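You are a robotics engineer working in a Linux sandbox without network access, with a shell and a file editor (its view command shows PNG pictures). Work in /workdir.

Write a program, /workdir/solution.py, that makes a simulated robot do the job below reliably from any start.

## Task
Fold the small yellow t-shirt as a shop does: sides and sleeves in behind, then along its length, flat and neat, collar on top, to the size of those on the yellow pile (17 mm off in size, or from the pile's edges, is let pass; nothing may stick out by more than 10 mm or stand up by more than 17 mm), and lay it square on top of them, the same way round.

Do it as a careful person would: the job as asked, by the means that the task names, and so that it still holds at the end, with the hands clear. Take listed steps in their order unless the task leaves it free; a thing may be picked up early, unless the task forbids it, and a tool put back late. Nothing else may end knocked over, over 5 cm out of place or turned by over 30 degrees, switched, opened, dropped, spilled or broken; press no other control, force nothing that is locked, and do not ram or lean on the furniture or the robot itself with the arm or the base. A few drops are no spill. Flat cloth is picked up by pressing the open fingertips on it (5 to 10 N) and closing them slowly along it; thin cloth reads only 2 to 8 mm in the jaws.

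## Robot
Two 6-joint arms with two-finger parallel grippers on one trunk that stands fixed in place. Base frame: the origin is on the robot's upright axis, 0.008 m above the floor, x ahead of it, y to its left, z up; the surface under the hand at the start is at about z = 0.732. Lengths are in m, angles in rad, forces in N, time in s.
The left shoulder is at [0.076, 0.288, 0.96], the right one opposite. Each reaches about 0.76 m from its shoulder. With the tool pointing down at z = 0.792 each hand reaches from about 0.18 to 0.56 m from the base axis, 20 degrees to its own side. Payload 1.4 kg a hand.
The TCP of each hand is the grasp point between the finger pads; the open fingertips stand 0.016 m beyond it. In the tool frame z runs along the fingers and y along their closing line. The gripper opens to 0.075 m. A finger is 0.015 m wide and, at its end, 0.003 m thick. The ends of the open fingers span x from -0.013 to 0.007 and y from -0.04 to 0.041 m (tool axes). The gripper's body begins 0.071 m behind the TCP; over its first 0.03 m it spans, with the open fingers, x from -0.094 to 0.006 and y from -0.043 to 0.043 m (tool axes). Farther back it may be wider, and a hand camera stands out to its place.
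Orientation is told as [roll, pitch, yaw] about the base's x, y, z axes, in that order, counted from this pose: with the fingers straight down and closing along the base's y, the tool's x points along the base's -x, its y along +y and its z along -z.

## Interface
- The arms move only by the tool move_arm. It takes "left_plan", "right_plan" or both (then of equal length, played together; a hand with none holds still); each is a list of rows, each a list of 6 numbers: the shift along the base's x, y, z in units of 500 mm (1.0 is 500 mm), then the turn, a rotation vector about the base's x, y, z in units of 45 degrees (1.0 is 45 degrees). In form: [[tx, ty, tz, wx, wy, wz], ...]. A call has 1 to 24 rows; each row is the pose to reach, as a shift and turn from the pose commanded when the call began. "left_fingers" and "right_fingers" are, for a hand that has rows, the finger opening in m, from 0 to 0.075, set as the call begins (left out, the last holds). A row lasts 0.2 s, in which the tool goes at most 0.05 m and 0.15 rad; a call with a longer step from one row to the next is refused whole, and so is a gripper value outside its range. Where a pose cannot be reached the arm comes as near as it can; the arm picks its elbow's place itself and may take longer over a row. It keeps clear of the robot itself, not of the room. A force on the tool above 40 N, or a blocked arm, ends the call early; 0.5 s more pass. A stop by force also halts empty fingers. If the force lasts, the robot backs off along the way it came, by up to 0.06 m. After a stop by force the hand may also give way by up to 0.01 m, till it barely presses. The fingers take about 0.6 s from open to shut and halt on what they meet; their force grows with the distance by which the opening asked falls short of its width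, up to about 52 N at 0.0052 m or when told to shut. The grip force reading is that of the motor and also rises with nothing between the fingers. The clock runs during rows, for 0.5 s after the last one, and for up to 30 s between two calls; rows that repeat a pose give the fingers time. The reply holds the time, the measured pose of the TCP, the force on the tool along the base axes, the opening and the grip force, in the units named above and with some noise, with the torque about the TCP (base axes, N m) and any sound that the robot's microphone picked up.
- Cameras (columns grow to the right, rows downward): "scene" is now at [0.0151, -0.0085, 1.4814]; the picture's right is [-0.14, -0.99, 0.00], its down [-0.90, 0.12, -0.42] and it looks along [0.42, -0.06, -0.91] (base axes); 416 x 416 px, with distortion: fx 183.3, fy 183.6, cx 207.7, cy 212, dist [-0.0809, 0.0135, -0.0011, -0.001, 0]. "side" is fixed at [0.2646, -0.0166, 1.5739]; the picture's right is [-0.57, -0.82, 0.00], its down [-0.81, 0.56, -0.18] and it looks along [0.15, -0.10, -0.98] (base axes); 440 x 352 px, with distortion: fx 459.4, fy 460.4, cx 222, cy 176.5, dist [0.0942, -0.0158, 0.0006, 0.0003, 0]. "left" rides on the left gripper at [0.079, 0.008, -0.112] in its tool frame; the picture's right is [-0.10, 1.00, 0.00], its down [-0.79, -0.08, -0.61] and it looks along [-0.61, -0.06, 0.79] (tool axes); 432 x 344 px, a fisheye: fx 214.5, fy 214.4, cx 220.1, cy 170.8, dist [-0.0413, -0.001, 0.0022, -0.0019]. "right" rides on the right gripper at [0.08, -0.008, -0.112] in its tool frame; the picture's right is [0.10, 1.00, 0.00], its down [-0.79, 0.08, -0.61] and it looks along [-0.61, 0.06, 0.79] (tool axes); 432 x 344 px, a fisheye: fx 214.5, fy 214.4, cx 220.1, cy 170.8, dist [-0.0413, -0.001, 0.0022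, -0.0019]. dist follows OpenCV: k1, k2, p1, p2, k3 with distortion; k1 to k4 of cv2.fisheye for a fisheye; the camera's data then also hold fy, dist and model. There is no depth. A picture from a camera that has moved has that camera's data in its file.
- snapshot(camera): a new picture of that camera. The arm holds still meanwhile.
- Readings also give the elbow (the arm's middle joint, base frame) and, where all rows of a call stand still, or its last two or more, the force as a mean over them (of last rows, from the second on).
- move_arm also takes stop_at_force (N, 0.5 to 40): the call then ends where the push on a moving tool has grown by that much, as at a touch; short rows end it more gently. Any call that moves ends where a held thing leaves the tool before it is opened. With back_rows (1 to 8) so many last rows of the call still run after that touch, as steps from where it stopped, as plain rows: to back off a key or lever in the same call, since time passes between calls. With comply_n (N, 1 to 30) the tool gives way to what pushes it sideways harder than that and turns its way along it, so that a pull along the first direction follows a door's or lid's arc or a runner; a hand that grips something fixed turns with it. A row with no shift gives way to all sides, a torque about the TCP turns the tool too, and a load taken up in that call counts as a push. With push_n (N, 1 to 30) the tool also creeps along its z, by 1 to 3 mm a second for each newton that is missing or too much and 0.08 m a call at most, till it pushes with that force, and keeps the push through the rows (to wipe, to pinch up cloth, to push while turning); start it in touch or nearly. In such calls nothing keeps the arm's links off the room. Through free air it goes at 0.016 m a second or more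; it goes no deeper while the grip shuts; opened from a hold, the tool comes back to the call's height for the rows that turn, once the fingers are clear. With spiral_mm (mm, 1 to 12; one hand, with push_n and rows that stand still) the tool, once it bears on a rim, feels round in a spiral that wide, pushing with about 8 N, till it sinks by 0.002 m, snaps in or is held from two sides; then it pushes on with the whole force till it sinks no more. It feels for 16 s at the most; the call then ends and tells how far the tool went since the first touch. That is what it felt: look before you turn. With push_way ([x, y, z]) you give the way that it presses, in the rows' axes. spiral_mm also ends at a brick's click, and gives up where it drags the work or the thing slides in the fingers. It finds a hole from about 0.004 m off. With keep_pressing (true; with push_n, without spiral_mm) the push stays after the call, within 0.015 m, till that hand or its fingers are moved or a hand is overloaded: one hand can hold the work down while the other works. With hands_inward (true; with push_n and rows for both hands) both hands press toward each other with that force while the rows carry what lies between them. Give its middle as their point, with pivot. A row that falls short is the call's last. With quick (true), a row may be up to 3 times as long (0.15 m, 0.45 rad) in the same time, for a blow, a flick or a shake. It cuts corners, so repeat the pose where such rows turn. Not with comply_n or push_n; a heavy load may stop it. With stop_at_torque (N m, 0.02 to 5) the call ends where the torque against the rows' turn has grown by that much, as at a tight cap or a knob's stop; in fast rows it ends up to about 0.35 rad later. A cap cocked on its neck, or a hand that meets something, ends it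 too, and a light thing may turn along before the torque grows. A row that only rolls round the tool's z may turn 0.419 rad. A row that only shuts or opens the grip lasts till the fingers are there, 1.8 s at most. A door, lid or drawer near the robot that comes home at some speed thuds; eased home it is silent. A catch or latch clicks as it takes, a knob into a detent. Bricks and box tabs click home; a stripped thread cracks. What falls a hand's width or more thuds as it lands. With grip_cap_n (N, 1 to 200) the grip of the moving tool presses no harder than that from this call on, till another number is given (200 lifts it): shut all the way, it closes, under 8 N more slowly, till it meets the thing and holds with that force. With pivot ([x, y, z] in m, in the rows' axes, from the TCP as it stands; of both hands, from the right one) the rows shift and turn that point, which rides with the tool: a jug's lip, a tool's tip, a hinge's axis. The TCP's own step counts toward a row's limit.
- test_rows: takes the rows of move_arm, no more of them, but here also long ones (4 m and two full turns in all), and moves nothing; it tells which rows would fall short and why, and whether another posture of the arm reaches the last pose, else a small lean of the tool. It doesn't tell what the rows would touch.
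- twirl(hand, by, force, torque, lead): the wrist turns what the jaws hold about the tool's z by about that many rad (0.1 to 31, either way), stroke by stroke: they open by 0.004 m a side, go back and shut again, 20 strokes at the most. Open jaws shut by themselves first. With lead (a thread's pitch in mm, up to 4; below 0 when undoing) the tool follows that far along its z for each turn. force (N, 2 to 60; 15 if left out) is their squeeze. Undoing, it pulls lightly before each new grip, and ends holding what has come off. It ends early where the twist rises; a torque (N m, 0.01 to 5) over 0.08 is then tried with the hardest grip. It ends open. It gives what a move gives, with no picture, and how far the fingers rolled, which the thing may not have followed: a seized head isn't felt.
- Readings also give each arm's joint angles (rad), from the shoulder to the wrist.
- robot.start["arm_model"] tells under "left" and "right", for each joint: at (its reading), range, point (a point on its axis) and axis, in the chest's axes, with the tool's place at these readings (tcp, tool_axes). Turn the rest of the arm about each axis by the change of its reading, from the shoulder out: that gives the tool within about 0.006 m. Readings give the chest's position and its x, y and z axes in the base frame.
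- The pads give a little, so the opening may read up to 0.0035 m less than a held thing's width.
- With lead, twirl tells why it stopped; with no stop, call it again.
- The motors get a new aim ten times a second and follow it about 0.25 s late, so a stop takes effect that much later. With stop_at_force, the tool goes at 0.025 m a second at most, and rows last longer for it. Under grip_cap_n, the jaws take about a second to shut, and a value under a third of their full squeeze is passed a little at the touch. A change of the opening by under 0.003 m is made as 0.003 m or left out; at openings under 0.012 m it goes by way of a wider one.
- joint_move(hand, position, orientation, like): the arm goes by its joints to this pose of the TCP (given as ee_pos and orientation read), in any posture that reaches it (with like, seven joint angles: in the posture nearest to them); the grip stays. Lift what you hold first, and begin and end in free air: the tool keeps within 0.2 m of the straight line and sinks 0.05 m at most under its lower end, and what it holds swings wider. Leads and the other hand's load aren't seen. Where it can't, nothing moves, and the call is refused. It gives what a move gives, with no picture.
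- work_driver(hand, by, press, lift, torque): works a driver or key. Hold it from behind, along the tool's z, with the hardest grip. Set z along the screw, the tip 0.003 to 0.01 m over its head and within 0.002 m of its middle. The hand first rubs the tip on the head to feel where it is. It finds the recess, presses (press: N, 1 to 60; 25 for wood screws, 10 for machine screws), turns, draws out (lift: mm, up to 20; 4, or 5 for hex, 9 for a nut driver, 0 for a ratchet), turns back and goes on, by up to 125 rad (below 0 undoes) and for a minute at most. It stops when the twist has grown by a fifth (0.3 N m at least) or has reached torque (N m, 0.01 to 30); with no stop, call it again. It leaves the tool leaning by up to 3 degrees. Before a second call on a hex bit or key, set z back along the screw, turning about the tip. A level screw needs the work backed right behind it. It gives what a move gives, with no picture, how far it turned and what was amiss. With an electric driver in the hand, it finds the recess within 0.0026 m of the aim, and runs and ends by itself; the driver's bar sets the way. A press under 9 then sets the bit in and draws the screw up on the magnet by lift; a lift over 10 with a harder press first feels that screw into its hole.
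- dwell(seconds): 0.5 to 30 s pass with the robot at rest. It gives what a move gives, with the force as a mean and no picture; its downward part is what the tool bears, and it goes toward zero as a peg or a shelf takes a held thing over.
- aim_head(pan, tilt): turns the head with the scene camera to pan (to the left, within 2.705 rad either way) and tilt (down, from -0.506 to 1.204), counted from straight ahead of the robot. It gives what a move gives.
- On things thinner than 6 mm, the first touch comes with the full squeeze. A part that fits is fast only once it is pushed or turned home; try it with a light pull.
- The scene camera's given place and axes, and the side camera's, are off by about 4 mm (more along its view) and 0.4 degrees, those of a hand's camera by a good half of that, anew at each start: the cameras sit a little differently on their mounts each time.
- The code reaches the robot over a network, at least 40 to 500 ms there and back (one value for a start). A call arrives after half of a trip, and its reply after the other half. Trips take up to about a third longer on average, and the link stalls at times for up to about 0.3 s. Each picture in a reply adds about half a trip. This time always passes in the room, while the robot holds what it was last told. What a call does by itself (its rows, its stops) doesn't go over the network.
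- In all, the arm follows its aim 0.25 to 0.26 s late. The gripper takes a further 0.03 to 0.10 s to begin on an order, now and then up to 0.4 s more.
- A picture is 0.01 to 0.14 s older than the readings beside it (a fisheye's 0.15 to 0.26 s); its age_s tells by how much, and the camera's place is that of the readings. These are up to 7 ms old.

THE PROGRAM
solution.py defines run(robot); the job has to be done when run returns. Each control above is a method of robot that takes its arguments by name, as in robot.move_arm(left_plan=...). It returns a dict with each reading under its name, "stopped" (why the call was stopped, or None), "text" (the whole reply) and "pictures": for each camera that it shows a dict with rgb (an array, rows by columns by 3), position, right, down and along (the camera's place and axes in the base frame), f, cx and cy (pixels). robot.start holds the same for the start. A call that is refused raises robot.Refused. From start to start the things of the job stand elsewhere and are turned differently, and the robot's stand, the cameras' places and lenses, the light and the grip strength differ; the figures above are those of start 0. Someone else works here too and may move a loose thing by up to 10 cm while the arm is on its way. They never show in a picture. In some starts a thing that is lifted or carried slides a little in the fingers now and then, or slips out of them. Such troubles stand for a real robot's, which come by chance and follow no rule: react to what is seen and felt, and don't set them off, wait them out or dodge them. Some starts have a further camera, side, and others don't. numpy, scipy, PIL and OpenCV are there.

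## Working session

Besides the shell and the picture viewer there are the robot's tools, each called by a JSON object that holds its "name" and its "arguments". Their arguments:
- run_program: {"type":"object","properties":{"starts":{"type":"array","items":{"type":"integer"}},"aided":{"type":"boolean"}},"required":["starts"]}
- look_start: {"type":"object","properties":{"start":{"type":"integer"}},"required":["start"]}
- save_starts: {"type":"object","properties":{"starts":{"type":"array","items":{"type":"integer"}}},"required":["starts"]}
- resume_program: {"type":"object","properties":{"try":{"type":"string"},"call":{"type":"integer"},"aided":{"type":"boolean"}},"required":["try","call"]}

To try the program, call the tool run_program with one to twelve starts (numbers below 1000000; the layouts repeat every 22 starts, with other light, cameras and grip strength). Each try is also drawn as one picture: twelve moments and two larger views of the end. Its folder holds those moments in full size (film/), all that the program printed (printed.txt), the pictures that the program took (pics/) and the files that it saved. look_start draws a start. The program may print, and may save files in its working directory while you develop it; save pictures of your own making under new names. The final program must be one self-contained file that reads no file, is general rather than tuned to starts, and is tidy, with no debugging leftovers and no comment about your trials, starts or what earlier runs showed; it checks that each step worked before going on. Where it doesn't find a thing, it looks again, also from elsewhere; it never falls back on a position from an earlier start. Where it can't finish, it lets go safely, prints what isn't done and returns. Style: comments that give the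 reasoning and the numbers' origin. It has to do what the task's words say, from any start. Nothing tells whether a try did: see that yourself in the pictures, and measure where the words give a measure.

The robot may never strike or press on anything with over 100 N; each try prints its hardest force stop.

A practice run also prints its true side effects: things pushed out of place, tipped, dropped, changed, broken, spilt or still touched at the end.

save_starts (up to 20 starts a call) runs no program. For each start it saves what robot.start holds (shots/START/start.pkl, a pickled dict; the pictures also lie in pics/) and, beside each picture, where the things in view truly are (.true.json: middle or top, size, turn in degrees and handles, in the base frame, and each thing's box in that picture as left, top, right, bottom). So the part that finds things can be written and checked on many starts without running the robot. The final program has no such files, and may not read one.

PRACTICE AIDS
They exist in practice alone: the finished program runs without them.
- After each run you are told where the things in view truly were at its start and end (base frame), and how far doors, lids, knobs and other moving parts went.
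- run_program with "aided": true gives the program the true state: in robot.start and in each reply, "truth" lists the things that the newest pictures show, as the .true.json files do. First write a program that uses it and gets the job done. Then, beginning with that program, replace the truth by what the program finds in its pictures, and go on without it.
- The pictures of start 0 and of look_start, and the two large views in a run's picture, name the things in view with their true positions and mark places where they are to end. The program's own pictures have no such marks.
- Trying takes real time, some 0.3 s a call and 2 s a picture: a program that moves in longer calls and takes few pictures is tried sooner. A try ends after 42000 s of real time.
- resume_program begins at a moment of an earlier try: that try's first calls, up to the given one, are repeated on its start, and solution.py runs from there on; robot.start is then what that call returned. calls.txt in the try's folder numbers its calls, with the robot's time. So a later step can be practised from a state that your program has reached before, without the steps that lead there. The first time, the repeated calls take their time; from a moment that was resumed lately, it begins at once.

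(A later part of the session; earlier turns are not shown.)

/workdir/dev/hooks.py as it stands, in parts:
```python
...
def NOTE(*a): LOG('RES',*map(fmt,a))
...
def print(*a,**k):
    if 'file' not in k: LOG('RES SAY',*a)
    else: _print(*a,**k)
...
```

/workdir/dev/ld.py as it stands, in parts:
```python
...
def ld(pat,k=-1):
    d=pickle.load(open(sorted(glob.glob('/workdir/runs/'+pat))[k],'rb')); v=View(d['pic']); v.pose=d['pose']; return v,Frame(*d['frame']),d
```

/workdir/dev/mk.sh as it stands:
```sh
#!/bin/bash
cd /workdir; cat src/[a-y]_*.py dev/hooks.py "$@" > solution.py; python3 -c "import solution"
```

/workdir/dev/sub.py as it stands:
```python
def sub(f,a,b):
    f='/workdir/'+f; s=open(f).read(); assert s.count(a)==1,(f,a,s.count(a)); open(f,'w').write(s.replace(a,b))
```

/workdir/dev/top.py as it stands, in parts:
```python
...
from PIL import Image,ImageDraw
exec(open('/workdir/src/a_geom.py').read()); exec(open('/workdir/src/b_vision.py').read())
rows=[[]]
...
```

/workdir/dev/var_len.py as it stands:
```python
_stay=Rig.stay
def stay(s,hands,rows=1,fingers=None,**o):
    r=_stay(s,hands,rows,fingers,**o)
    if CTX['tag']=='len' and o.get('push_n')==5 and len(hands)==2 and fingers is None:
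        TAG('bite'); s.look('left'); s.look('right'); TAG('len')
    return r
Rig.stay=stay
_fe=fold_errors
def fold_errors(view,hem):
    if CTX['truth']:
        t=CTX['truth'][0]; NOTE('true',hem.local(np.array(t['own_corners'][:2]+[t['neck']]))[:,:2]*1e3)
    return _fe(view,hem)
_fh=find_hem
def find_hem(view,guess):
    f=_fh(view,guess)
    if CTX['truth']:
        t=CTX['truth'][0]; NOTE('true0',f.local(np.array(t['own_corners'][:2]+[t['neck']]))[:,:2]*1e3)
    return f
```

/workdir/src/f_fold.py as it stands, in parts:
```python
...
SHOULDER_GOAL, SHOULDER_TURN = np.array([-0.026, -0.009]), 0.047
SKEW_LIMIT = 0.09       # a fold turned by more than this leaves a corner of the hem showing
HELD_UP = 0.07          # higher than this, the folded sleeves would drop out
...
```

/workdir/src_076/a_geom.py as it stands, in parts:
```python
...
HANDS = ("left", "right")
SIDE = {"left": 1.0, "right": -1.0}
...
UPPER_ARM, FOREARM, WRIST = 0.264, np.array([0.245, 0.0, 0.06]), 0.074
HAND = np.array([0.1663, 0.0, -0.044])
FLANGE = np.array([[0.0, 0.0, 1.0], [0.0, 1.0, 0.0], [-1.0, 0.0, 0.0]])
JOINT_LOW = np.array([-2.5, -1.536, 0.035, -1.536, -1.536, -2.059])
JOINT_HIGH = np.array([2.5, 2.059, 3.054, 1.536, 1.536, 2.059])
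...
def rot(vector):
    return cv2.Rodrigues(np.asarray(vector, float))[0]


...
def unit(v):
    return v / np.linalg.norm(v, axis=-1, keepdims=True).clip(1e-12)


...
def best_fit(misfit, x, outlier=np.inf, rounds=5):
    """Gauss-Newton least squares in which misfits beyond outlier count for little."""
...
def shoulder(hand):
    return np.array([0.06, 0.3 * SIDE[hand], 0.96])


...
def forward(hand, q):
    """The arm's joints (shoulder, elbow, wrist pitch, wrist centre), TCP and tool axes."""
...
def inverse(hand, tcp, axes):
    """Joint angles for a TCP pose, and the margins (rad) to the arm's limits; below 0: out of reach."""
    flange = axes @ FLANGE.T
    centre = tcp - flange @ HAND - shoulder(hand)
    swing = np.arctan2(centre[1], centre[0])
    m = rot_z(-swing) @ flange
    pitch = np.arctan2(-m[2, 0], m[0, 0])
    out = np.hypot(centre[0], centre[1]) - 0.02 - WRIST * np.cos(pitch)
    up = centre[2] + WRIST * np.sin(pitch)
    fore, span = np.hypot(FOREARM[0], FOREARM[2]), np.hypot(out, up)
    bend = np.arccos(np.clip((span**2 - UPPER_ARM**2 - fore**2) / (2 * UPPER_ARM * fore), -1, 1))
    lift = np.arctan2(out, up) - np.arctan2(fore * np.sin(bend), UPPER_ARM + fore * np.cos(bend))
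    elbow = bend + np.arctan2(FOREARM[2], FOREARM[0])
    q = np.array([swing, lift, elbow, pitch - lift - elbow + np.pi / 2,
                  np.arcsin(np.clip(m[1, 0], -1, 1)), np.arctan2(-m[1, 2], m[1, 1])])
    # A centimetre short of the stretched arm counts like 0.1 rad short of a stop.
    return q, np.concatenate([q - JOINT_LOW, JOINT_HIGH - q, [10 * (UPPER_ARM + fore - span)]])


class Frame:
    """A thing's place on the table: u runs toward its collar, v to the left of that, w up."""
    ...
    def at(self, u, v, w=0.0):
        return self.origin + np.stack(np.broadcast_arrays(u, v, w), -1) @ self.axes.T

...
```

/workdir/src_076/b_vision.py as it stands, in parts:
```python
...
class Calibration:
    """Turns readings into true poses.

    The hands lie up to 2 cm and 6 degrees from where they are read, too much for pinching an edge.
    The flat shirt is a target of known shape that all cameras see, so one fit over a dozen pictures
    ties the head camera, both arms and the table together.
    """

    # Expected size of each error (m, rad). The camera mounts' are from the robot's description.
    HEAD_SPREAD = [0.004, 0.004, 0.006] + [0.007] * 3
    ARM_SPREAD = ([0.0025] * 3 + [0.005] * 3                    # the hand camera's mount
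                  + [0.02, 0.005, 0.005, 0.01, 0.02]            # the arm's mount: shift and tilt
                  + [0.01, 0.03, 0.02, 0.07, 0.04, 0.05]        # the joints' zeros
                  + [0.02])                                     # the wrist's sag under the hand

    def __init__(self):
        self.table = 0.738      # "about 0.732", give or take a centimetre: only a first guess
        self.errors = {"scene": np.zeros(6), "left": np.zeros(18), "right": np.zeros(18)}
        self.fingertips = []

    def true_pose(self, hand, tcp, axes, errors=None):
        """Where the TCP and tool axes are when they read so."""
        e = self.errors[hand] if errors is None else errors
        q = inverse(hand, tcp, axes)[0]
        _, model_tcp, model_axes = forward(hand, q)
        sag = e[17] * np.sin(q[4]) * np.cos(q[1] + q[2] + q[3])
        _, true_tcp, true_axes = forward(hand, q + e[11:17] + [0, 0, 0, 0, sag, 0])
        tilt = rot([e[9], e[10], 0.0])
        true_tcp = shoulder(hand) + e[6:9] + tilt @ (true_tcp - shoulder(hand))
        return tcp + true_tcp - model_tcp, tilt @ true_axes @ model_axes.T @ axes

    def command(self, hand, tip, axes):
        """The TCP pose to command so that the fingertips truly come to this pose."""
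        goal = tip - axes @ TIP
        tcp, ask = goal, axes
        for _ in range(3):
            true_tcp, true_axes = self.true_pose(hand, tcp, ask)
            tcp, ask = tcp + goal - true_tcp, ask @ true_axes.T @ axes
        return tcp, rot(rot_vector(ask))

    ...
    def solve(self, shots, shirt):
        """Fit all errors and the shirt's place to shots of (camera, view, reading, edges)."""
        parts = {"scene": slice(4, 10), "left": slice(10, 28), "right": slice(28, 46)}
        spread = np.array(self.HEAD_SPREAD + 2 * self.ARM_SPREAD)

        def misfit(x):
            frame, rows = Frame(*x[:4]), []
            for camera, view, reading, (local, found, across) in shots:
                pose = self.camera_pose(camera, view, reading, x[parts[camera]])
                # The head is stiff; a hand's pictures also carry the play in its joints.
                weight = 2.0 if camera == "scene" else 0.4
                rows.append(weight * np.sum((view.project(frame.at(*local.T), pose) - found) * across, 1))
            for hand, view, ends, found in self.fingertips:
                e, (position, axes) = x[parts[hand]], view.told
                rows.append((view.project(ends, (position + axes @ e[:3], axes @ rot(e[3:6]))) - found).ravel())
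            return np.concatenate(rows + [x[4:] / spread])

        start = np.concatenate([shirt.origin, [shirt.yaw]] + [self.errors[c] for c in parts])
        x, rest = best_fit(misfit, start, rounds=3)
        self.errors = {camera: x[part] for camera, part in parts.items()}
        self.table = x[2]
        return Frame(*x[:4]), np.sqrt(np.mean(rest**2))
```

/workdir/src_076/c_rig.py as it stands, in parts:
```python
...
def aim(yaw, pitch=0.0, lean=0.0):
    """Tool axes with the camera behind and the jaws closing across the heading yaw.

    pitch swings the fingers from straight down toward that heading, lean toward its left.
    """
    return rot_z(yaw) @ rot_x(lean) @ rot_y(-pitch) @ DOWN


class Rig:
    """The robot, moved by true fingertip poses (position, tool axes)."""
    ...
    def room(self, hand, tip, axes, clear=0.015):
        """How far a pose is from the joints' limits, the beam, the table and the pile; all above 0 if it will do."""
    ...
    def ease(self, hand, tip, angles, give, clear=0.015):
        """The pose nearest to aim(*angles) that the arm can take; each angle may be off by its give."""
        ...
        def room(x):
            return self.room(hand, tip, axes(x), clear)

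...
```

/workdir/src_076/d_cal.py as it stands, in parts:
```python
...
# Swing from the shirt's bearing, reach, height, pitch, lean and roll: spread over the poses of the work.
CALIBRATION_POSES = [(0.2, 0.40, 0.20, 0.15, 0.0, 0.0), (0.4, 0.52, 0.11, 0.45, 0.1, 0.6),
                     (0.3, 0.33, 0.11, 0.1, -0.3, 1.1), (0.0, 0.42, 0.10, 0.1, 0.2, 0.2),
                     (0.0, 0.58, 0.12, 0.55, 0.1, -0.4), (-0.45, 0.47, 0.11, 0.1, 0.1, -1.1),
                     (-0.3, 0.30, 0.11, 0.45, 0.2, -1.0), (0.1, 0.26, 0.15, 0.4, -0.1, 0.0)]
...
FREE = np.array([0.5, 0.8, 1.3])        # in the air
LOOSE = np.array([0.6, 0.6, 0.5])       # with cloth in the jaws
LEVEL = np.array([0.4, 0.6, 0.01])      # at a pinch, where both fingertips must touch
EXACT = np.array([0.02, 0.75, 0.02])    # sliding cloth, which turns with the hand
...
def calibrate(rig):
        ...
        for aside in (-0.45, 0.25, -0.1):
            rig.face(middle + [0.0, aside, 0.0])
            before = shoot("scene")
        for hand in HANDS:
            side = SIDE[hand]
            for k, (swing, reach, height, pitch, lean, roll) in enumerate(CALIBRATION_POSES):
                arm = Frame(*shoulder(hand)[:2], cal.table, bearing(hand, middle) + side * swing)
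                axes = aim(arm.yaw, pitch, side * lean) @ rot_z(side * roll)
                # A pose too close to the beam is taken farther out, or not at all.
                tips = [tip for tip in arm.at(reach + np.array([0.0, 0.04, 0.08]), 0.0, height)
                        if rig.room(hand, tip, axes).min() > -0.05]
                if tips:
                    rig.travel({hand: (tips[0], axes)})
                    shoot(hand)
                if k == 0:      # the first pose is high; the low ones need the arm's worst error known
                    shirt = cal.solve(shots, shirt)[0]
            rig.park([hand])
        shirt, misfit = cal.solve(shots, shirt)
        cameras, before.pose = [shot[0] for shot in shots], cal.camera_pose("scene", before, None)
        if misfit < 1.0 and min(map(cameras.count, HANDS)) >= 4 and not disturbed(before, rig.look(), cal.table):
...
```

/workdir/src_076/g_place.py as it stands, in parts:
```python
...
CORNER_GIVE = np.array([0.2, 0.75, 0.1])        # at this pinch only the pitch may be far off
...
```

View /tmp/a.png

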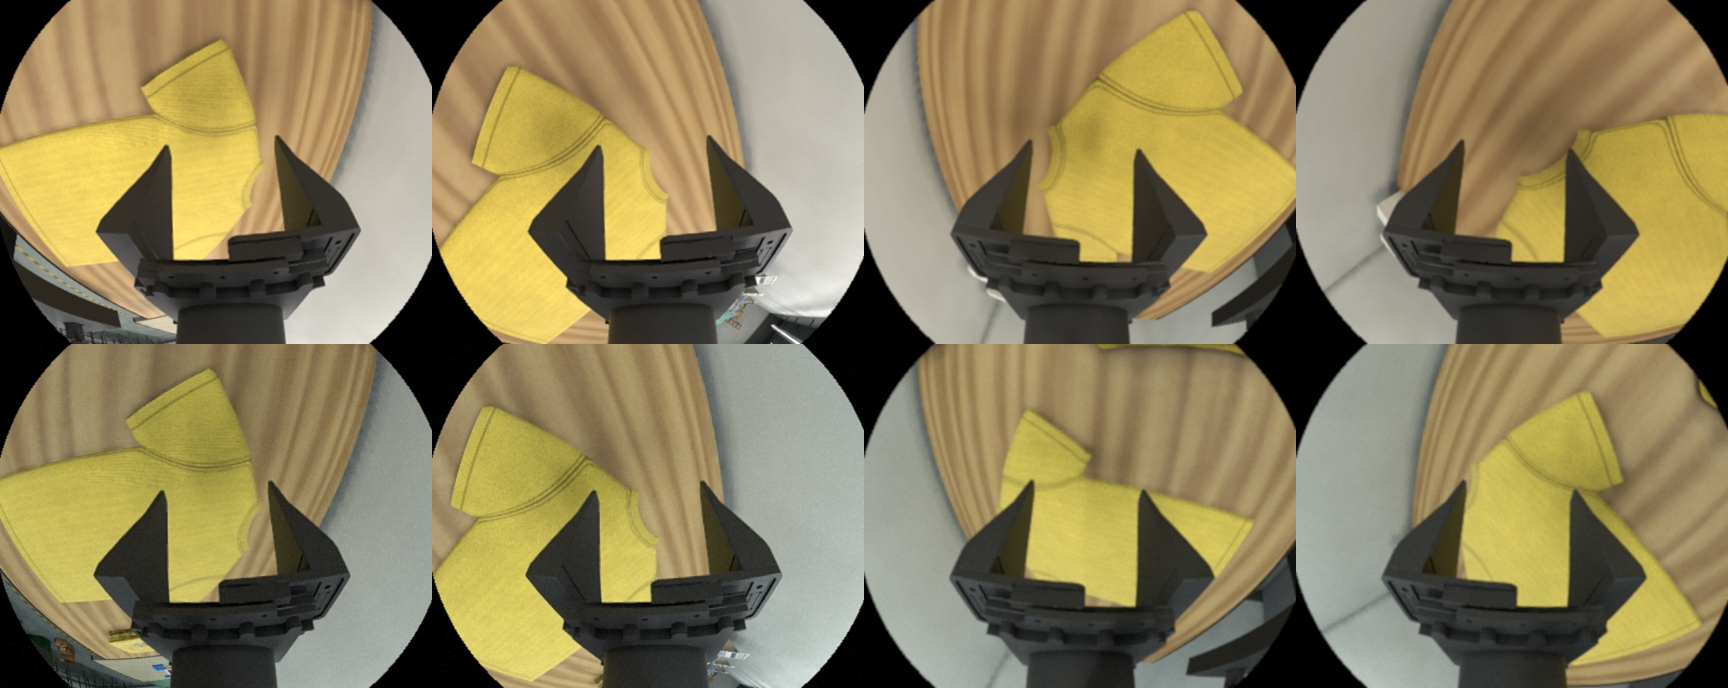

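```bash
cd /workdir && mkdir -p old/cal18 && mv state/cal_*.pkl old/cal18/ && cp -r src src_078 && python3 - <<'E'
exec(open('dev/sub.py').read())
sub('src/a_geom.py','''HAND = np.array([0.1663, 0.0, -0.044])
''','''HAND = np.array([0.1663, 0.0, -0.044])
STRAIGHT = np.arctan2(FOREARM[2], FOREARM[0])       # the elbow's angle in the stretched arm
''')
sub('src/a_geom.py','elbow = bend + np.arctan2(FOREARM[2], FOREARM[0])','elbow = bend + STRAIGHT')
sub('src/b_vision.py','''                  + [0.02, 0.005, 0.005, 0.01, 0.02]            # the arm's mount: shift and tilt
                  + [0.01, 0.03, 0.02, 0.07, 0.04, 0.05]        # the joints' zeros
                  + [0.02])                                     # the wrist's sag under the hand
''','''                  + [0.02, 0.005, 0.005, 0.01, 0.02, 0.02]      # a shift and turn of the whole arm
                  + [0.02, 0.03, 0.02, 0.07, 0.04, 0.05]        # the joints' zeros
                  + [0.02, 0.025])                              # the wrist's sag, and the elbow's largest error
''')
sub('src/b_vision.py','"left": np.zeros(18), "right": np.zeros(18)}','"left": np.zeros(20), "right": np.zeros(20)}')
sub('src/b_vision.py','''        _, model_tcp, model_axes = forward(hand, q)
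        sag = e[17] * np.sin(q[4]) * np.cos(q[1] + q[2] + q[3])
        _, true_tcp, true_axes = forward(hand, q + e[11:17] + [0, 0, 0, 0, sag, 0])
        tilt = rot([e[9], e[10], 0.0])
        true_tcp = shoulder(hand) + e[6:9] + tilt @ (true_tcp - shoulder(hand))
        return tcp + true_tcp - model_tcp, tilt @ true_axes @ model_axes.T @ axes
''','''        joints, model_tcp, model_axes = forward(hand, q)
        sag = e[18] * np.sin(q[4]) * np.cos(q[1] + q[2] + q[3])
        _, true_tcp, true_axes = forward(hand, q + e[12:18] + [0, 0, 0, 0, sag, 0])
        # The whole arm seems shifted, but it is the joints that are off, the elbow by about 0.13 rad at most.
        # So the shift fades as the arm straightens and the elbow loses its leverage along it.
        most = (0.13 + e[19]) * UPPER_ARM * np.sin((q[2] - STRAIGHT) / 2)
        share = min(1.0, most / max(abs(e[6:9] @ unit(joints[2] - joints[0])), 1e-6))
        turn = rot(share * e[9:12])
        true_tcp = shoulder(hand) + share * e[6:9] + turn @ (true_tcp - shoulder(hand))
        return tcp + true_tcp - model_tcp, turn @ true_axes @ model_axes.T @ axes
''')
sub('src/b_vision.py','"left": slice(10, 28), "right": slice(28, 46)}','"left": slice(10, 30), "right": slice(30, 50)}')
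sub('src/b_vision.py','x, rest = best_fit(misfit, start, rounds=3)','x, rest = best_fit(misfit, start)')
sub('src/b_vision.py','so one fit over a dozen pictures','so one fit over some twenty pictures')
sub('src/b_vision.py','''        for _ in range(3):
            true_tcp, true_axes = self.true_pose(hand, tcp, ask)''','''        for _ in range(4):
            true_tcp, true_axes = self.true_pose(hand, tcp, ask)''')
sub('src/d_cal.py','''(0.4, 0.52, 0.11, 0.45, 0.1, 0.6),
''','''(0.4, 0.52, 0.11, 0.45, 0.1, 0.6),
                     (0.3, 0.70, 0.14, 0.65, 0.0, 1.7), (0.35, 0.58, 0.14, 0.3, 0.0, 1.3),
''')
sub('src/d_cal.py','''                # A pose too close to the beam is taken farther out, or not at all.
                tips = [tip for tip in arm.at(reach + np.array([0.0, 0.04, 0.08]), 0.0, height)
                        if rig.room(hand, tip, axes).min() > -0.05]
''','''                # A pose beyond reach or too close to the beam is moved to the nearest one that the arm can take.
                reaches = reach + np.array(sorted(np.arange(-0.08, 0.08, 0.003), key=abs))
                tips = [tip for tip in arm.at(reaches, 0.0, height) if rig.room(hand, tip, axes).min() > 0]
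''')
sub('src/f_fold.py','SKEW_LIMIT = 0.09 ','SKEW_LIMIT = 0.13 ')
E
cat >> dev/hooks.py <<'E'
_solve=Calibration.solve
def solve(c,shots,F):
    r=_solve(c,shots,F)
    if len(shots)>17: NOTE('cal',len(shots),r[1]*100,*[c.errors[h][6:]*1e3 for h in HANDS])
    return r
Calibration.solve=solve
E
dev/mk.sh dev/var_len.py
```

```text
(no output)
```

{"name": "run_program", "arguments": {"starts": [13,0,15,4,6,7,10,14,3,1,660013,92591], "aided": true}}

```text
start 13: the program ran to its end; ended at 177 s after 106 calls; force stops 0; side effects: none; picture: runs/080_start13/film.png
truly, at the start (base frame, m): small yellow t-shirt middle [0.483, -0.062, 0.75], its own corners (two of the hem, then the upper outer ends) [[0.211, -0.15, 0.75], [0.313, 0.167, 0.75], [0.669, 0.144, 0.751], [0.515, -0.337, 0.751]], the middle of its top edge [0.676, -0.124, 0.75], 100% lying open; folded yellow t-shirt middle [0.396, -0.555, 0.779], turned -128.0 degrees; folded yellow t-shirt middle [0.405, -0.553, 0.758], turned -131.0 degrees
truly, at the end (base frame, m): small yellow t-shirt middle [0.464, -0.036, 0.755], its own corners (two of the hem, then the upper outer ends) [[0.236, -0.018, 0.754], [0.268, 0.083, 0.755], [0.549, -0.139, 0.774], [0.598, -0.008, 0.757]], the middle of its top edge [0.652, -0.098, 0.75], 49% lying open; folded yellow t-shirt middle [0.396, -0.555, 0.779], turned -128.0 degrees; folded yellow t-shirt middle [0.405, -0.553, 0.758], turned -131.0 degrees

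start 0: the program ran to its end; ended at 357 s after 218 calls; force stops 0; side effects: none; picture: runs/080_start0/film.png
truly, at the start (base frame, m): small yellow t-shirt middle [0.489, -0.038, 0.734], its own corners (two of the hem, then the upper outer ends) [[0.285, -0.237, 0.733], [0.235, 0.092, 0.734], [0.564, 0.229, 0.735], [0.641, -0.27, 0.735]], the middle of its top edge [0.689, -0.007, 0.733], 100% lying open; folded yellow t-shirt middle [0.349, -0.512, 0.763], turned -117.0 degrees; folded yellow t-shirt middle [0.358, -0.51, 0.742], turned -119.0 degrees
truly, at the end (base frame, m): small yellow t-shirt middle [0.342, -0.511, 0.786], its own corners (two of the hem, then the upper outer ends) [[0.425, -0.515, 0.779], [0.385, -0.583, 0.779], [0.384, -0.484, 0.783], [0.366, -0.58, 0.797]], the middle of its top edge [0.449, -0.564, 0.775], 27% lying open; folded yellow t-shirt middle [0.349, -0.512, 0.763], turned -117.0 degrees; folded yellow t-shirt middle [0.358, -0.51, 0.742], turned -119.0 degrees

start 15: the program ran to its end; ended at 230 s after 134 calls; force stops 0; side effects: none; picture: runs/080_start15/film.png
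truly, at the start (base frame, m): small yellow t-shirt middle [0.507, -0.111, 0.736], its own corners (two of the hem, then the upper outer ends) [[0.248, -0.232, 0.735], [0.31, 0.096, 0.735], [0.667, 0.115, 0.736], [0.572, -0.381, 0.736]], the middle of its top edge [0.706, -0.149, 0.735], 100% lying open; folded yellow t-shirt middle [0.356, -0.585, 0.764], turned -126.0 degrees; folded yellow t-shirt middle [0.365, -0.582, 0.743], turned -129.0 degrees
truly, at the end (base frame, m): small yellow t-shirt middle [0.523, -0.031, 0.74], its own corners (two of the hem, then the upper outer ends) [[0.294, -0.06, 0.74], [0.31, 0.053, 0.739], [0.63, -0.106, 0.753], [0.645, 0.006, 0.749]], the middle of its top edge [0.719, -0.051, 0.735], 49% lying open; folded yellow t-shirt middle [0.356, -0.585, 0.764], turned -126.0 degrees; folded yellow t-shirt middle [0.365, -0.582, 0.743], turned -129.0 degrees

start 4: the program ran to its end; ended at 330 s after 200 calls; force stops 0; side effects: none; picture: runs/080_start4/film.png
truly, at the start (base frame, m): small yellow t-shirt middle [0.431, -0.02, 0.745], its own corners (two of the hem, then the upper outer ends) [[0.196, -0.182, 0.744], [0.203, 0.151, 0.744], [0.55, 0.229, 0.744], [0.54, -0.275, 0.745]], the middle of its top edge [0.634, -0.025, 0.744], 100% lying open; folded yellow t-shirt middle [0.369, -0.49, 0.773], turned -87.0 degrees; folded yellow t-shirt middle [0.381, -0.483, 0.752], turned -90.0 degrees
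truly, at the end (base frame, m): small yellow t-shirt middle [0.357, -0.482, 0.796], its own corners (two of the hem, then the upper outer ends) [[0.448, -0.44, 0.79], [0.451, -0.514, 0.79], [0.365, -0.443, 0.793], [0.395, -0.511, 0.796]], the middle of its top edge [0.464, -0.48, 0.789], 26% lying open; folded yellow t-shirt middle [0.369, -0.491, 0.773], turned -87.0 degrees; folded yellow t-shirt middle [0.381, -0.483, 0.752], turned -90.0 degrees

start 6: the program ran to its end; ended at 394 s after 237 calls; force stops 0; side effects: none; picture: runs/080_start6/film.png
truly, at the start (base frame, m): small yellow t-shirt middle [0.57, 0.146, 0.737], its own corners (two of the hem, then the upper outer ends) [[0.367, -0.055, 0.736], [0.315, 0.274, 0.737], [0.643, 0.413, 0.737], [0.722, -0.085, 0.737]], the middle of its top edge [0.77, 0.178, 0.736], 100% lying open
truly, at the end (base frame, m): small yellow t-shirt middle [0.562, -0.306, 0.789], its own corners (two of the hem, then the upper outer ends) [[0.632, -0.243, 0.782], [0.655, -0.331, 0.781], [0.562, -0.279, 0.784], [0.616, -0.327, 0.794]], the middle of its top edge [0.667, -0.269, 0.778], 27% lying open

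start 7: the program ran to its end; ended at 228 s after 132 calls; force stops 0; side effects: none; picture: runs/080_start7/film.png
truly, at the start (base frame, m): small yellow t-shirt middle [0.46, 0.137, 0.745], its own corners (two of the hem, then the upper outer ends) [[0.234, -0.038, 0.745], [0.221, 0.295, 0.745], [0.564, 0.394, 0.746], [0.584, -0.11, 0.746]], the middle of its top edge [0.662, 0.145, 0.745], 100% lying open; folded yellow t-shirt middle [0.431, -0.325, 0.774], turned -55.0 degrees; folded yellow t-shirt middle [0.437, -0.315, 0.753], turned -57.0 degrees
truly, at the end (base frame, m): small yellow t-shirt middle [0.426, 0.069, 0.75], its own corners (two of the hem, then the upper outer ends) [[0.207, -0.003, 0.75], [0.205, 0.127, 0.749], [0.545, 0.006, 0.764], [0.537, 0.143, 0.753]], the middle of its top edge [0.62, 0.073, 0.745], 48% lying open

start 10: the program ran to its end; ended at 436 s after 225 calls; force stops 0; side effects: none; picture: runs/080_start10/film.png
truly, at the start (base frame, m): small yellow t-shirt middle [0.538, 0.174, 0.741], its own corners (two of the hem, then the upper outer ends) [[0.399, -0.075, 0.74], [0.258, 0.227, 0.741], [0.535, 0.451, 0.741], [0.749, -0.006, 0.741]], the middle of its top edge [0.722, 0.26, 0.74], 100% lying open; folded yellow t-shirt middle [0.432, -0.294, 0.77], turned -81.0 degrees; folded yellow t-shirt middle [0.441, -0.29, 0.748], turned -83.0 degrees
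truly, at the end (base frame, m): small yellow t-shirt middle [0.425, -0.289, 0.793], its own corners (two of the hem, then the upper outer ends) [[0.495, -0.214, 0.785], [0.516, -0.327, 0.785], [0.439, -0.252, 0.785], [0.471, -0.315, 0.797]], the middle of its top edge [0.534, -0.272, 0.782], 26% lying open

start 14: the program ran to its end; ended at 178 s after 99 calls; force stops 0; side effects: none; picture: runs/080_start14/film.png
truly, at the start (base frame, m): small yellow t-shirt middle [0.523, -0.033, 0.741], its own corners (two of the hem, then the upper outer ends) [[0.318, -0.232, 0.74], [0.269, 0.098, 0.741], [0.599, 0.233, 0.742], [0.673, -0.266, 0.741]], the middle of its top edge [0.723, -0.003, 0.74], 100% lying open; folded yellow t-shirt middle [0.543, -0.463, 0.77], turned -81.0 degrees; folded yellow t-shirt middle [0.554, -0.451, 0.748], turned -84.0 degrees
truly, at the end (base frame, m): small yellow t-shirt middle [0.482, 0.022, 0.743], its own corners (two of the hem, then the upper outer ends) [[0.255, -0.041, 0.745], [0.252, 0.154, 0.74], [0.592, 0.233, 0.742], [0.601, 0.053, 0.754]], the middle of its top edge [0.681, -0.01, 0.74], 76% lying open

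start 3: the program ran to its end; ended at 143 s after 83 calls; force stops 0; side effects: none; picture: runs/080_start3/film.png
truly, at the start (base frame, m): small yellow t-shirt middle [0.476, 0.031, 0.744], its own corners (two of the hem, then the upper outer ends) [[0.241, -0.131, 0.743], [0.247, 0.202, 0.743], [0.595, 0.281, 0.744], [0.586, -0.223, 0.744]], the middle of its top edge [0.678, 0.028, 0.743], 100% lying open; folded yellow t-shirt middle [0.375, -0.425, 0.772], turned -81.0 degrees; folded yellow t-shirt middle [0.386, -0.413, 0.751], turned -83.0 degrees
truly, at the end (base frame, m): small yellow t-shirt middle [0.476, 0.006, 0.744], its own corners (two of the hem, then the upper outer ends) [[0.245, -0.158, 0.743], [0.246, 0.174, 0.743], [0.595, 0.257, 0.743], [0.582, -0.242, 0.746]], the middle of its top edge [0.676, 0.002, 0.743], 100% lying open; folded yellow t-shirt middle [0.375, -0.425, 0.772], turned -81.0 degrees; folded yellow t-shirt middle [0.386, -0.413, 0.751], turned -83.0 degrees

start 1: the program ran to its end; ended at 414 s after 237 calls; force stops 0; side effects: none; picture: runs/080_start1/film.png
truly, at the start (base frame, m): small yellow t-shirt middle [0.501, 0.154, 0.733], its own corners (two of the hem, then the upper outer ends) [[0.296, -0.044, 0.733], [0.248, 0.285, 0.733], [0.578, 0.42, 0.734], [0.651, -0.079, 0.734]], the middle of its top edge [0.702, 0.183, 0.733], 100% lying open; folded yellow t-shirt middle [0.5, -0.231, 0.762], turned -101.0 degrees; folded yellow t-shirt middle [0.508, -0.226, 0.741], turned -104.0 degrees
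truly, at the end (base frame, m): small yellow t-shirt middle [0.491, -0.227, 0.785], its own corners (two of the hem, then the upper outer ends) [[0.578, -0.225, 0.781], [0.559, -0.264, 0.778], [0.544, -0.186, 0.781], [0.529, -0.284, 0.789]], the middle of its top edge [0.605, -0.251, 0.774], 28% lying open

start 660013: the program ran to its end; ended at 164 s after 108 calls; force stops 0; side effects: none; picture: runs/080_start660013/film.png
truly, at the start (base frame, m): small yellow t-shirt middle [0.483, -0.062, 0.751], its own corners (two of the hem, then the upper outer ends) [[0.211, -0.15, 0.751], [0.313, 0.167, 0.751], [0.669, 0.144, 0.752], [0.515, -0.337, 0.752]], the middle of its top edge [0.676, -0.124, 0.75], 100% lying open; folded yellow t-shirt middle [0.396, -0.555, 0.78], turned -128.0 degrees; folded yellow t-shirt middle [0.405, -0.553, 0.759], turned -131.0 degrees
truly, at the end (base frame, m): small yellow t-shirt middle [0.466, -0.016, 0.753], its own corners (two of the hem, then the upper outer ends) [[0.225, -0.036, 0.756], [0.273, 0.166, 0.751], [0.621, 0.159, 0.755], [0.583, -0.007, 0.767]], the middle of its top edge [0.651, -0.094, 0.75], 76% lying open; folded yellow t-shirt middle [0.396, -0.555, 0.78], turned -128.0 degrees; folded yellow t-shirt middle [0.405, -0.553, 0.759], turned -131.0 degrees

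start 92591: the program ran to its end; ended at 313 s after 177 calls; force stops 0; side effects: none; picture: runs/080_start92591/film.png
truly, at the start (base frame, m): small yellow t-shirt middle [0.507, -0.111, 0.734], its own corners (two of the hem, then the upper outer ends) [[0.248, -0.232, 0.733], [0.31, 0.096, 0.734], [0.667, 0.115, 0.734], [0.572, -0.381, 0.735]], the middle of its top edge [0.706, -0.149, 0.733], 100% lying open; folded yellow t-shirt middle [0.356, -0.585, 0.763], turned -126.0 degrees; folded yellow t-shirt middle [0.365, -0.582, 0.742], turned -129.0 degrees
truly, at the end (base frame, m): small yellow t-shirt middle [0.634, -0.474, 0.745], its own corners (two of the hem, then the upper outer ends) [[0.717, -0.443, 0.737], [0.689, -0.536, 0.737], [0.662, -0.454, 0.737], [0.669, -0.524, 0.753]], the middle of its top edge [0.75, -0.492, 0.733], 28% lying open; folded yellow t-shirt middle [0.356, -0.585, 0.763], turned -126.0 degrees; folded yellow t-shirt middle [0.365, -0.582, 0.742], turned -129.0 degrees
```

```bash
cd /workdir && for d in runs/080_*; do echo "== $d"; grep -E '^RES (cal|sight|SAY|FAIL|fold|rehearsal|gap [0-9.]+ [0-9])' $d/log.txt | cut -c5-260; done
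```

```text
== runs/080_start0
cal 23 28.5 [19 5 -5 -5 -16 -16 20 23 1 65 -23 -30 15 13] [4 -2 -1 -4 -18 -6 -6 21 5 -8 39 -31 9 0]
sight [-3 1] 56
sight [2 3] 58
gap 4.2 2.7 [7 6]
fold 3.8 -1.0 [-18 -14]
SAY The shirt measures 184 x 223 mm, those of the pile 181 x 218 mm; its edges are within 7 mm of theirs.
SAY Done.
== runs/080_start1
cal 23 36 [9 -4 0 -2 -16 12 -9 18 10 16 14 40 14 6] [-1 1 2 -1 -10 0 0 16 1 -21 3 -8 18 0]
sight [-4 1] 58
sight [1 1] 48
gap 3.1 4.6 [7 7]
fold 2.4 -3.6 [-22 -15]
SAY The shirt measures 185 x 221 mm, those of the pile 181 x 218 mm; its edges are within 6 mm of theirs.
SAY Done.
== runs/080_start10
cal 22 29.0 [19 1 -6 -1 -35 11 1 35 3 74 -30 24 14 6] [-6 0 2 6 -17 -3 -4 29 -2 -34 16 -33 19 0]
sight [-2 1] 60
sight [2 1] 50
gap 3.1 4.2 [7 7]
fold 2.1 5.4 [-21 -11]
SAY The shirt measures 191 x 215 mm, those of the pile 181 x 218 mm; its edges are within 8 mm of theirs.
SAY Done.
== runs/080_start13
cal 23 28.9 [-20 2 3 1 -9 -29 36 14 -5 -90 -32 41 17 -4] [25 0 -3 13 -23 25 -16 20 15 76 -22 1 15 21]
sight [0 0] 62
sight [-2 -1] 50
FAIL <run_path>.Trouble: the left hand can't reach [ 0.56 -0.1   0.85] | run:1577 fold_side:1132 carry_cuff:1100 pose:1056 sleeve_pose:1024 ease:632
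SAY Not done: folding the sides in, folding along the length, laying the shirt square on the pile (the left hand can't reach [ 0.56 -0.1   0.85]).
== runs/080_start14
cal 23 25.5 [-9 0 0 -4 -18 7 -4 19 1 -45 -10 39 14 -1] [-5 1 1 1 -19 1 1 24 -1 -25 -9 -4 11 0]
sight [-1 0] 60
sight [4 2] 54
FAIL <run_path>.Trouble: the left hand can't reach [ 0.58 -0.01  0.78] | run:1577 fold_side:1132 carry_cuff:1085 pose:1056 sleeve_pose:1024 ease:632
SAY Not done: folding the sides in, folding along the length, laying the shirt square on the pile (the left hand can't reach [ 0.58 -0.01  0.78]).
== runs/080_start15
cal 23 26.9 [12 -3 -1 -5 -18 -25 18 22 9 31 44 -33 11 12] [-13 -1 0 4 -29 2 1 29 3 -71 -5 -11 12 3]
sight [-1 0] 58
sight [3 3] 50
gap 4.7 3.2 [7 7]
FAIL <run_path>.Trouble: the right hand can't reach [ 0.65 -0.1   0.82] | run:1579 fold_length:1280 carry_shoulders:1240 shoulder_arc:1204 shoulder_poses:1191 ease:632
SAY Not done: folding along the length, laying the shirt square on the pile (the right hand can't reach [ 0.65 -0.1   0.82]).
== runs/080_start3
cal 23 28.5 [8 -2 -4 3 -15 -6 -1 13 0 34 25 26 12 -9] [-9 -2 -1 7 -23 -11 7 32 -8 -42 19 -5 9 11]
sight [-1 -2] 62
FAIL <run_path>.Trouble: the right hand can't reach [0.58 0.03 0.77] | run:1577 fold_side:1132 carry_cuff:1085 pose:1056 sleeve_pose:1024 ease:632
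SAY Not done: folding the sides in, folding along the length, laying the shirt square on the pile (the right hand can't reach [0.58 0.03 0.77]).
== runs/080_start4
cal 23 30 [29 2 -4 -2 -6 3 -11 20 -1 105 19 1 14 25] [-13 -2 -1 -1 -25 0 -4 28 -4 -65 20 2 15 -25]
sight [1 1] 58
sight [3 3] 48
gap 3.4 3.4 [6 6]
fold 12.6 8.7 [-35 -25]
SAY The fold is out of place; laying the upper half over again.
fold -7.3 0.3 [-16 -14]
SAY The shirt measures 187 x 209 mm, those of the pile 181 x 218 mm; its edges are within 11 mm of theirs.
SAY Done.
== runs/080_start6
cal 23 27.6 [-1 1 -1 2 -14 1 1 13 6 -31 -11 -22 12 0] [-13 3 3 -2 -21 -12 5 35 -6 -61 -6 7 9 -2]
sight [-1 3] 62
sight [1 0] 48
gap 3.0 2.7 [7 4]
fold 2.7 2.3 [-25 -14]
SAY The shirt measures 193 x 216 mm, those of the pile 181 x 218 mm; its edges are within 9 mm of theirs.
SAY Done.
== runs/080_start660013
cal 23 32 [-21 1 3 0 -9 -25 34 14 0 -95 -33 43 15 -3] [23 -1 -5 12 -27 28 -17 22 13 77 -21 6 15 -2]
sight [0 0] 56
sight [4 2] 46
FAIL <run_path>.Trouble: the left hand can't reach [ 0.55 -0.09  0.79] | run:1577 fold_side:1132 carry_cuff:1085 pose:1056 sleeve_pose:1024 ease:632
SAY Not done: folding the sides in, folding along the length, laying the shirt square on the pile (the left hand can't reach [ 0.55 -0.09  0.79]).
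== runs/080_start7
cal 23 31 [-11 1 -1 6 -21 28 -16 15 14 -69 -37 -8 18 13] [5 0 -2 7 -11 2 2 21 3 11 -27 43 17 0]
sight [1 1] 58
sight [1 2] 52
gap 3.2 5.8 [7 6]
FAIL <run_path>.Trouble: the left hand can't reach [0.65 0.14 0.81] | run:1579 fold_length:1280 carry_shoulders:1231 first_plan:685 first_plan:682 <lambda>:1232 shoulder_poses:1191 ease:632
SAY Not done: folding along the length, laying the shirt square on the pile (the left hand can't reach [0.65 0.14 0.81]).
== runs/080_start92591
cal 23 27.9 [10 -2 -3 -8 -19 -36 30 22 3 40 42 -35 19 -10] [-14 1 -1 4 -31 -2 4 31 0 -66 -5 -9 16 8]
sight [0 -1] 60
sight [0 5] 52
gap 3.4 2.7 [8 7]
fold 4.6 0.4 [-15 -9]
FAIL <run_path>.Trouble: the right hand can't reach [ 0.54 -0.52  0.74] | run:1581 lay_on_pile:1512 corner_pose:1439 ease:632
SAY Not done: laying the shirt square on the pile (the right hand can't reach [ 0.54 -0.52  0.74]).
```

```bash
cd /workdir && cat > dev/s45.py <<'E'
exec(open('/workdir/dev/ld.py').read())
import time
np.set_printoptions(precision=3)
def mk(s):
    rig=Rig.__new__(Rig); rig.cal=Calibration(); rig.pile=None; d=pickle.load(open(f'/workdir/state/cal_{s}.pkl','rb')); rig.cal.errors,rig.cal.table=d['errors'],d['table']; return rig
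rig=mk(15); tip=np.array([0.65,-0.1,0.82])
print(np.array([rig.room('right',tip,aim(0.9,p))[12] for p in np.arange(0.4,1.0,0.025)]))
rng=np.random.default_rng(0); bad=n=0; t0=time.time()
for s in (13,15,3,14,7,4):
    rig=mk(s)
    for _ in range(40):
        h=HANDS[rng.integers(2)]; tip=Frame(*shoulder(h)[:2],rig.cal.table,-SIDE[h]*0.4).at(rng.uniform(0.56,0.66),0,rng.uniform(0.01,0.1)); n+=1
        try: rig.ease(h,tip,(-SIDE[h]*0.6,0.5,0.0),[FREE,LOOSE][n%2])
        except Trouble: bad+=1
print(bad,n,time.time()-t0)
E
python3 dev/s45.py; python3 - <<'E'
exec(open('/workdir/dev/sub.py').read())
sub('src/b_vision.py','''        most = (0.13 + e[19]) * UPPER_ARM * np.sin((q[2] - STRAIGHT) / 2)
''','''        bend = max(q[2] - STRAIGHT, 0.35)       # no pose of the work is straighter
        most = (0.13 + e[19]) * UPPER_ARM * np.sin(bend / 2)
''')
E
python3 dev/s45.py
```

```text
[-0.596 -0.542 -0.488 -0.434 -0.38  -0.327 -0.273 -0.22  -0.167 -0.114 -0.063 -0.053 -0.019  0.018  0.057  0.097  0.137  0.177  0.217  0.258  0.302  0.348  0.392  0.436]
28 240 7.7887749671936035
[-0.657 -0.603 -0.549 -0.495 -0.441 -0.388 -0.334 -0.281 -0.228 -0.175 -0.123 -0.072 -0.021  0.018  0.057  0.097  0.137  0.177  0.217  0.258  0.302  0.348  0.392  0.436]
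0 240 3.174351453781128
```

```bash
cd /workdir && cat >> dev/s45.py <<'E'
bad=n=0
for s in (13,0,15,4,6,7,10,14,3,1,660013,92591):
    rig=mk(s)
    for _ in range(400):
        h=HANDS[rng.integers(2)]; b=SIDE[h]*rng.uniform(-0.9,0.5); tip=Frame(*shoulder(h)[:2],rig.cal.table,b).at(rng.uniform(0.5,0.68),0,rng.uniform(0.01,0.1)); n+=1
        ang=np.array([b-SIDE[h]*rng.uniform(-0.8,0.8),rng.uniform(0,0.65),0.0]); give=[FREE,LOOSE,LEVEL,EXACT,CORNER_GIVE][n%5]
        try: rig.ease(h,tip,ang,give)
        except Trouble:
            best=max(rig.room(h,tip,aim(*(ang+give*np.array([a,p,l])))).min() for a in(-1,0,1) for p in(0.3,0.6,1) for l in(-1,0,1))
            if best>0: bad+=1; print(s,h,tip,ang,give,best)
print(bad,n)
E
python3 dev/s45.py; dev/mk.sh dev/var_len.py
```

```text
[-0.657 -0.603 -0.549 -0.495 -0.441 -0.388 -0.334 -0.281 -0.228 -0.175 -0.123 -0.072 -0.021  0.018  0.057  0.097  0.137  0.177  0.217  0.258  0.302  0.348  0.392  0.436]
0 240 3.2025418281555176
13 left [0.65  0.536 0.78 ] [-0.32   0.016  0.   ] [0.6 0.6 0.5] 0.35051923467623436
15 right [ 0.725 -0.319  0.749] [-0.695  0.304  0.   ] [0.6 0.6 0.5] 0.14716020086270107
15 right [ 0.732 -0.371  0.763] [-0.583  0.337  0.   ] [0.6 0.6 0.5] 0.05833680138868322
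15 right [ 0.695 -0.08   0.795] [0.013 0.322 0.   ] [0.2  0.75 0.1 ] 0.1281765351357382
15 right [ 0.682 -0.049  0.774] [0.465 0.035 0.   ] [0.5 0.8 1.3] 0.2058137467125913
15 right [ 0.724 -0.154  0.756] [0.516 0.301 0.   ] [0.5 0.8 1.3] 0.014229409694237888
4 right [ 0.66  -0.603  0.793] [-0.12   0.143  0.   ] [0.2  0.75 0.1 ] 0.17691924422327318
6 right [ 0.705 -0.37   0.742] [0.111 0.045 0.   ] [0.2  0.75 0.1 ] 0.018642953891985642
6 right [ 0.729 -0.229  0.762] [0.002 0.363 0.   ] [0.02 0.75 0.02] 0.014270034308995289
6 right [ 0.67  -0.023  0.795] [0.047 0.213 0.   ] [0.6 0.6 0.5] 0.2626828549249517
6 right [ 0.66  -0.595  0.821] [-0.346  0.094  0.   ] [0.2  0.75 0.1 ] 0.07986829704894347
7 left [0.731 0.269 0.755] [0.168 0.072 0.   ] [0.2  0.75 0.1 ] 0.032005673303730026
7 left [0.691 0.522 0.779] [-0.242  0.215  0.   ] [0.02 0.75 0.02] 0.05164520515723178
7 left [0.719 0.247 0.837] [-0.471  0.084  0.   ] [0.5 0.8 1.3] 0.5989954757510664
7 left [0.719 0.163 0.751] [0.363 0.316 0.   ] [0.6 0.6 0.5] 0.06407725905904169
14 left [ 0.61  -0.084  0.805] [-1.352  0.329  0.   ] [0.02 0.75 0.02] 0.03812242971438126
14 left [0.723 0.213 0.828] [-0.189  0.204  0.   ] [0.02 0.75 0.02] 0.2911263500302337
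14 left [0.685 0.403 0.817] [0.815 0.051 0.   ] [0.02 0.75 0.02] 0.04301345046775604
3 right [ 0.66 -0.61  0.77] [-0.817  0.278  0.   ] [0.6 0.6 0.5] 0.0792699128191888
3 right [0.618 0.077 0.807] [0.965 0.282 0.   ] [0.6 0.6 0.5] 0.3602466900187741
3 right [0.666 0.006 0.765] [0.083 0.036 0.   ] [0.5 0.8 1.3] 0.11531791895483964
3 right [ 0.664 -0.57   0.781] [-0.704  0.071  0.   ] [0.2  0.75 0.1 ] 0.14892721015197682
660013 left [0.688 0.061 0.803] [0.16  0.101 0.   ] [0.6 0.6 0.5] 0.10277608993961582
660013 left [0.709 0.105 0.789] [-0.11   0.176  0.   ] [0.2  0.75 0.1 ] 0.1306566813470482
660013 left [0.705 0.214 0.784] [-0.02   0.085  0.   ] [0.2  0.75 0.1 ] 0.22148253308663476
660013 left [0.664 0.114 0.775] [-0.978  0.153  0.   ] [0.02 0.75 0.02] 0.026896201311488593
92591 right [0.594 0.097 0.766] [0.931 0.089 0.   ] [0.2  0.75 0.1 ] 0.11600738666351482
92591 right [ 0.705 -0.112  0.826] [0.313 0.318 0.   ] [0.4  0.6  0.01] 0.16075725660890558
92591 right [ 0.731 -0.309  0.756] [-0.344  0.121  0.   ] [0.5 0.8 1.3] 0.09069233163369203
92591 right [0.493 0.204 0.824] [0.484 0.239 0.   ] [0.02 0.75 0.02] 0.30518630532425384
92591 right [ 0.733 -0.251  0.819] [-0.629  0.278  0.   ] [0.6 0.6 0.5] 0.2809664233827265
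31 4800
```

```bash
cd /workdir && cat > dev/s46.py <<'E'
exec(open('/workdir/dev/s45.py').read().split("rig=mk(15)")[0])
rng=np.random.default_rng(0); CASES=[]
_min=minimize; LAST={}
def minimize(*a,**k): r=_min(*a,**k); LAST['r']=r; LAST['f']=k['constraints']['fun']; return r
bad=n=0; t0=time.time()
for s in (13,15,6,7,14,3,92591,0):
    rig=mk(s)
    for _ in range(300):
        h=HANDS[rng.integers(2)]; b=SIDE[h]*rng.uniform(-0.9,0.5); tip=Frame(*shoulder(h)[:2],rig.cal.table,b).at(rng.uniform(0.6,0.68),0,rng.uniform(0.01,0.1)); n+=1
        ang=np.array([b-SIDE[h]*rng.uniform(-0.8,0.8),rng.uniform(0,0.65),0.0]); give=[FREE,LOOSE,LEVEL,EXACT,CORNER_GIVE][n%5]
        try: rig.ease(h,tip,ang,give)
        except Trouble:
            best=max(rig.room(h,tip,aim(*(ang+give*np.array([a,p,l])))).min() for a in(-1,0,1) for p in(0.3,0.6,1) for l in(-1,0,1))
            if best>0:
                bad+=1; r=LAST['r']
                if bad<8: print(s,h,r.message,r.nit,r.x,LAST['f'](r.x).argmin(),np.array([LAST['f'](r.x+[0,d,0]).min() for d in np.arange(-0.06,0.1,0.01)]))
print(bad,n,time.time()-t0)
E
python3 dev/s46.py
```

```text
13 left Iteration limit reached 25 [-0.027  0.888 -0.02 ] 12 [-0.13  -0.112 -0.094 -0.075 -0.057 -0.039 -0.021 -0.008  0.006  0.019  0.033  0.046  0.06   0.074  0.088  0.102]
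13 left Iteration limit reached 25 [-0.134  0.42   0.508] 12 [-0.114 -0.098 -0.082 -0.067 -0.051 -0.036 -0.021 -0.01   0.001  0.013  0.024  0.035  0.046  0.057  0.068  0.079]
13 left Iteration limit reached 25 [0.028 0.986 0.018] 12 [-0.123 -0.107 -0.089 -0.072 -0.055 -0.038 -0.021 -0.009  0.004  0.016  0.029  0.041  0.054  0.066  0.079  0.092]
13 left Iteration limit reached 25 [-0.101  0.673  0.337] 12 [-0.123 -0.107 -0.089 -0.072 -0.055 -0.038 -0.021 -0.009  0.004  0.016  0.029  0.041  0.054  0.066  0.079  0.091]
15 right Iteration limit reached 25 [-0.006  0.968 -0.007] 12 [-0.118 -0.102 -0.086 -0.07  -0.053 -0.037 -0.021 -0.009  0.003  0.015  0.027  0.039  0.051  0.063  0.076  0.088]
15 right Iteration limit reached 25 [-0.119  0.877 -0.418] 12 [-0.091 -0.079 -0.068 -0.056 -0.044 -0.033 -0.021 -0.012 -0.004  0.005  0.014  0.022  0.031  0.039  0.048  0.057]
15 right Iteration limit reached 25 [ 0.055  0.477 -0.315] 12 [-0.118 -0.102 -0.086 -0.07  -0.053 -0.037 -0.021 -0.009  0.003  0.015  0.027  0.039  0.051  0.063  0.075  0.087]
36 2400 72.39634656906128
```

```bash
cd /workdir && cat > dev/s47.py <<'E'
exec(open('/workdir/dev/s45.py').read().split("rig=mk(15)")[0])
from scipy.optimize import least_squares,minimize
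rng=np.random.default_rng(0); T=np.zeros(3); R=[]
def slsqp(room): return minimize(lambda x: x @ x, np.zeros(3), method="SLSQP", bounds=[(-1, 1)] * 3,constraints={"type": "ineq", "fun": room}, options={"maxiter": 25}).x
def lsq(room): return least_squares(lambda x:np.append(x,100*room(x).clip(max=0)),np.zeros(3),bounds=(-1,1),max_nfev=25,xtol=1e-3).x
def dog(room): return least_squares(lambda x:np.append(x,100*room(x).clip(max=0)),np.zeros(3),bounds=(-1,1),max_nfev=25,xtol=1e-3,method='dogbox').x
n=0
for s in (13,15,6,7,14,3,92591,0):
    rig=mk(s)
    for _ in range(300):
        h=HANDS[rng.integers(2)]; b=SIDE[h]*rng.uniform(-0.9,0.5); near=rng.random()<0.4; tip=Frame(*shoulder(h)[:2],rig.cal.table,b).at(rng.uniform(0.18,0.45) if near else rng.uniform(0.58,0.69),0,rng.uniform(0.01,0.1)); n+=1
        ang=np.array([b-SIDE[h]*rng.uniform(-0.8,0.8)*(1+1.5*near),rng.uniform(0,0.65),0.0]); give=[FREE,LOOSE,LEVEL,EXACT,CORNER_GIVE][n%5]
        room=lambda x:rig.room(h,tip,aim(*(ang+x*give)))
        if room(np.zeros(3)).min()>=0: continue
        row=[]
        for k,f in enumerate((slsqp,lsq,dog)):
            t=time.time(); x=f(room); T[k]+=time.time()-t; row.append(np.r_[room(x).min(),x@x,x*give])
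        R.append(row)
R=np.array(R); ok=R[...,0]>-0.005; anyok=ok.any(1); print(len(R),anyok.sum(),'missed',(anyok[:,None]&~ok).sum(0),T)
for k in (1,2):
    b=ok[:,0]&ok[:,k]; d=abs(R[b,k,2:]-R[b,0,2:]).max(1); print(np.percentile(d,[50,90,99,100]),np.percentile(R[b,k,1]-R[b,0,1],[0,1,50,90,99,100]))
E
python3 dev/s47.py
```

```text
1466 1390 missed [23  4  4] [44.898 39.398 24.34 ]
[0.    0.102 0.341 0.708] [-1.979 -0.114 -0.     0.097  0.603  1.348]
[0.    0.013 0.083 0.351] [-1.979 -0.102 -0.     0.001  0.026  1.164]
```

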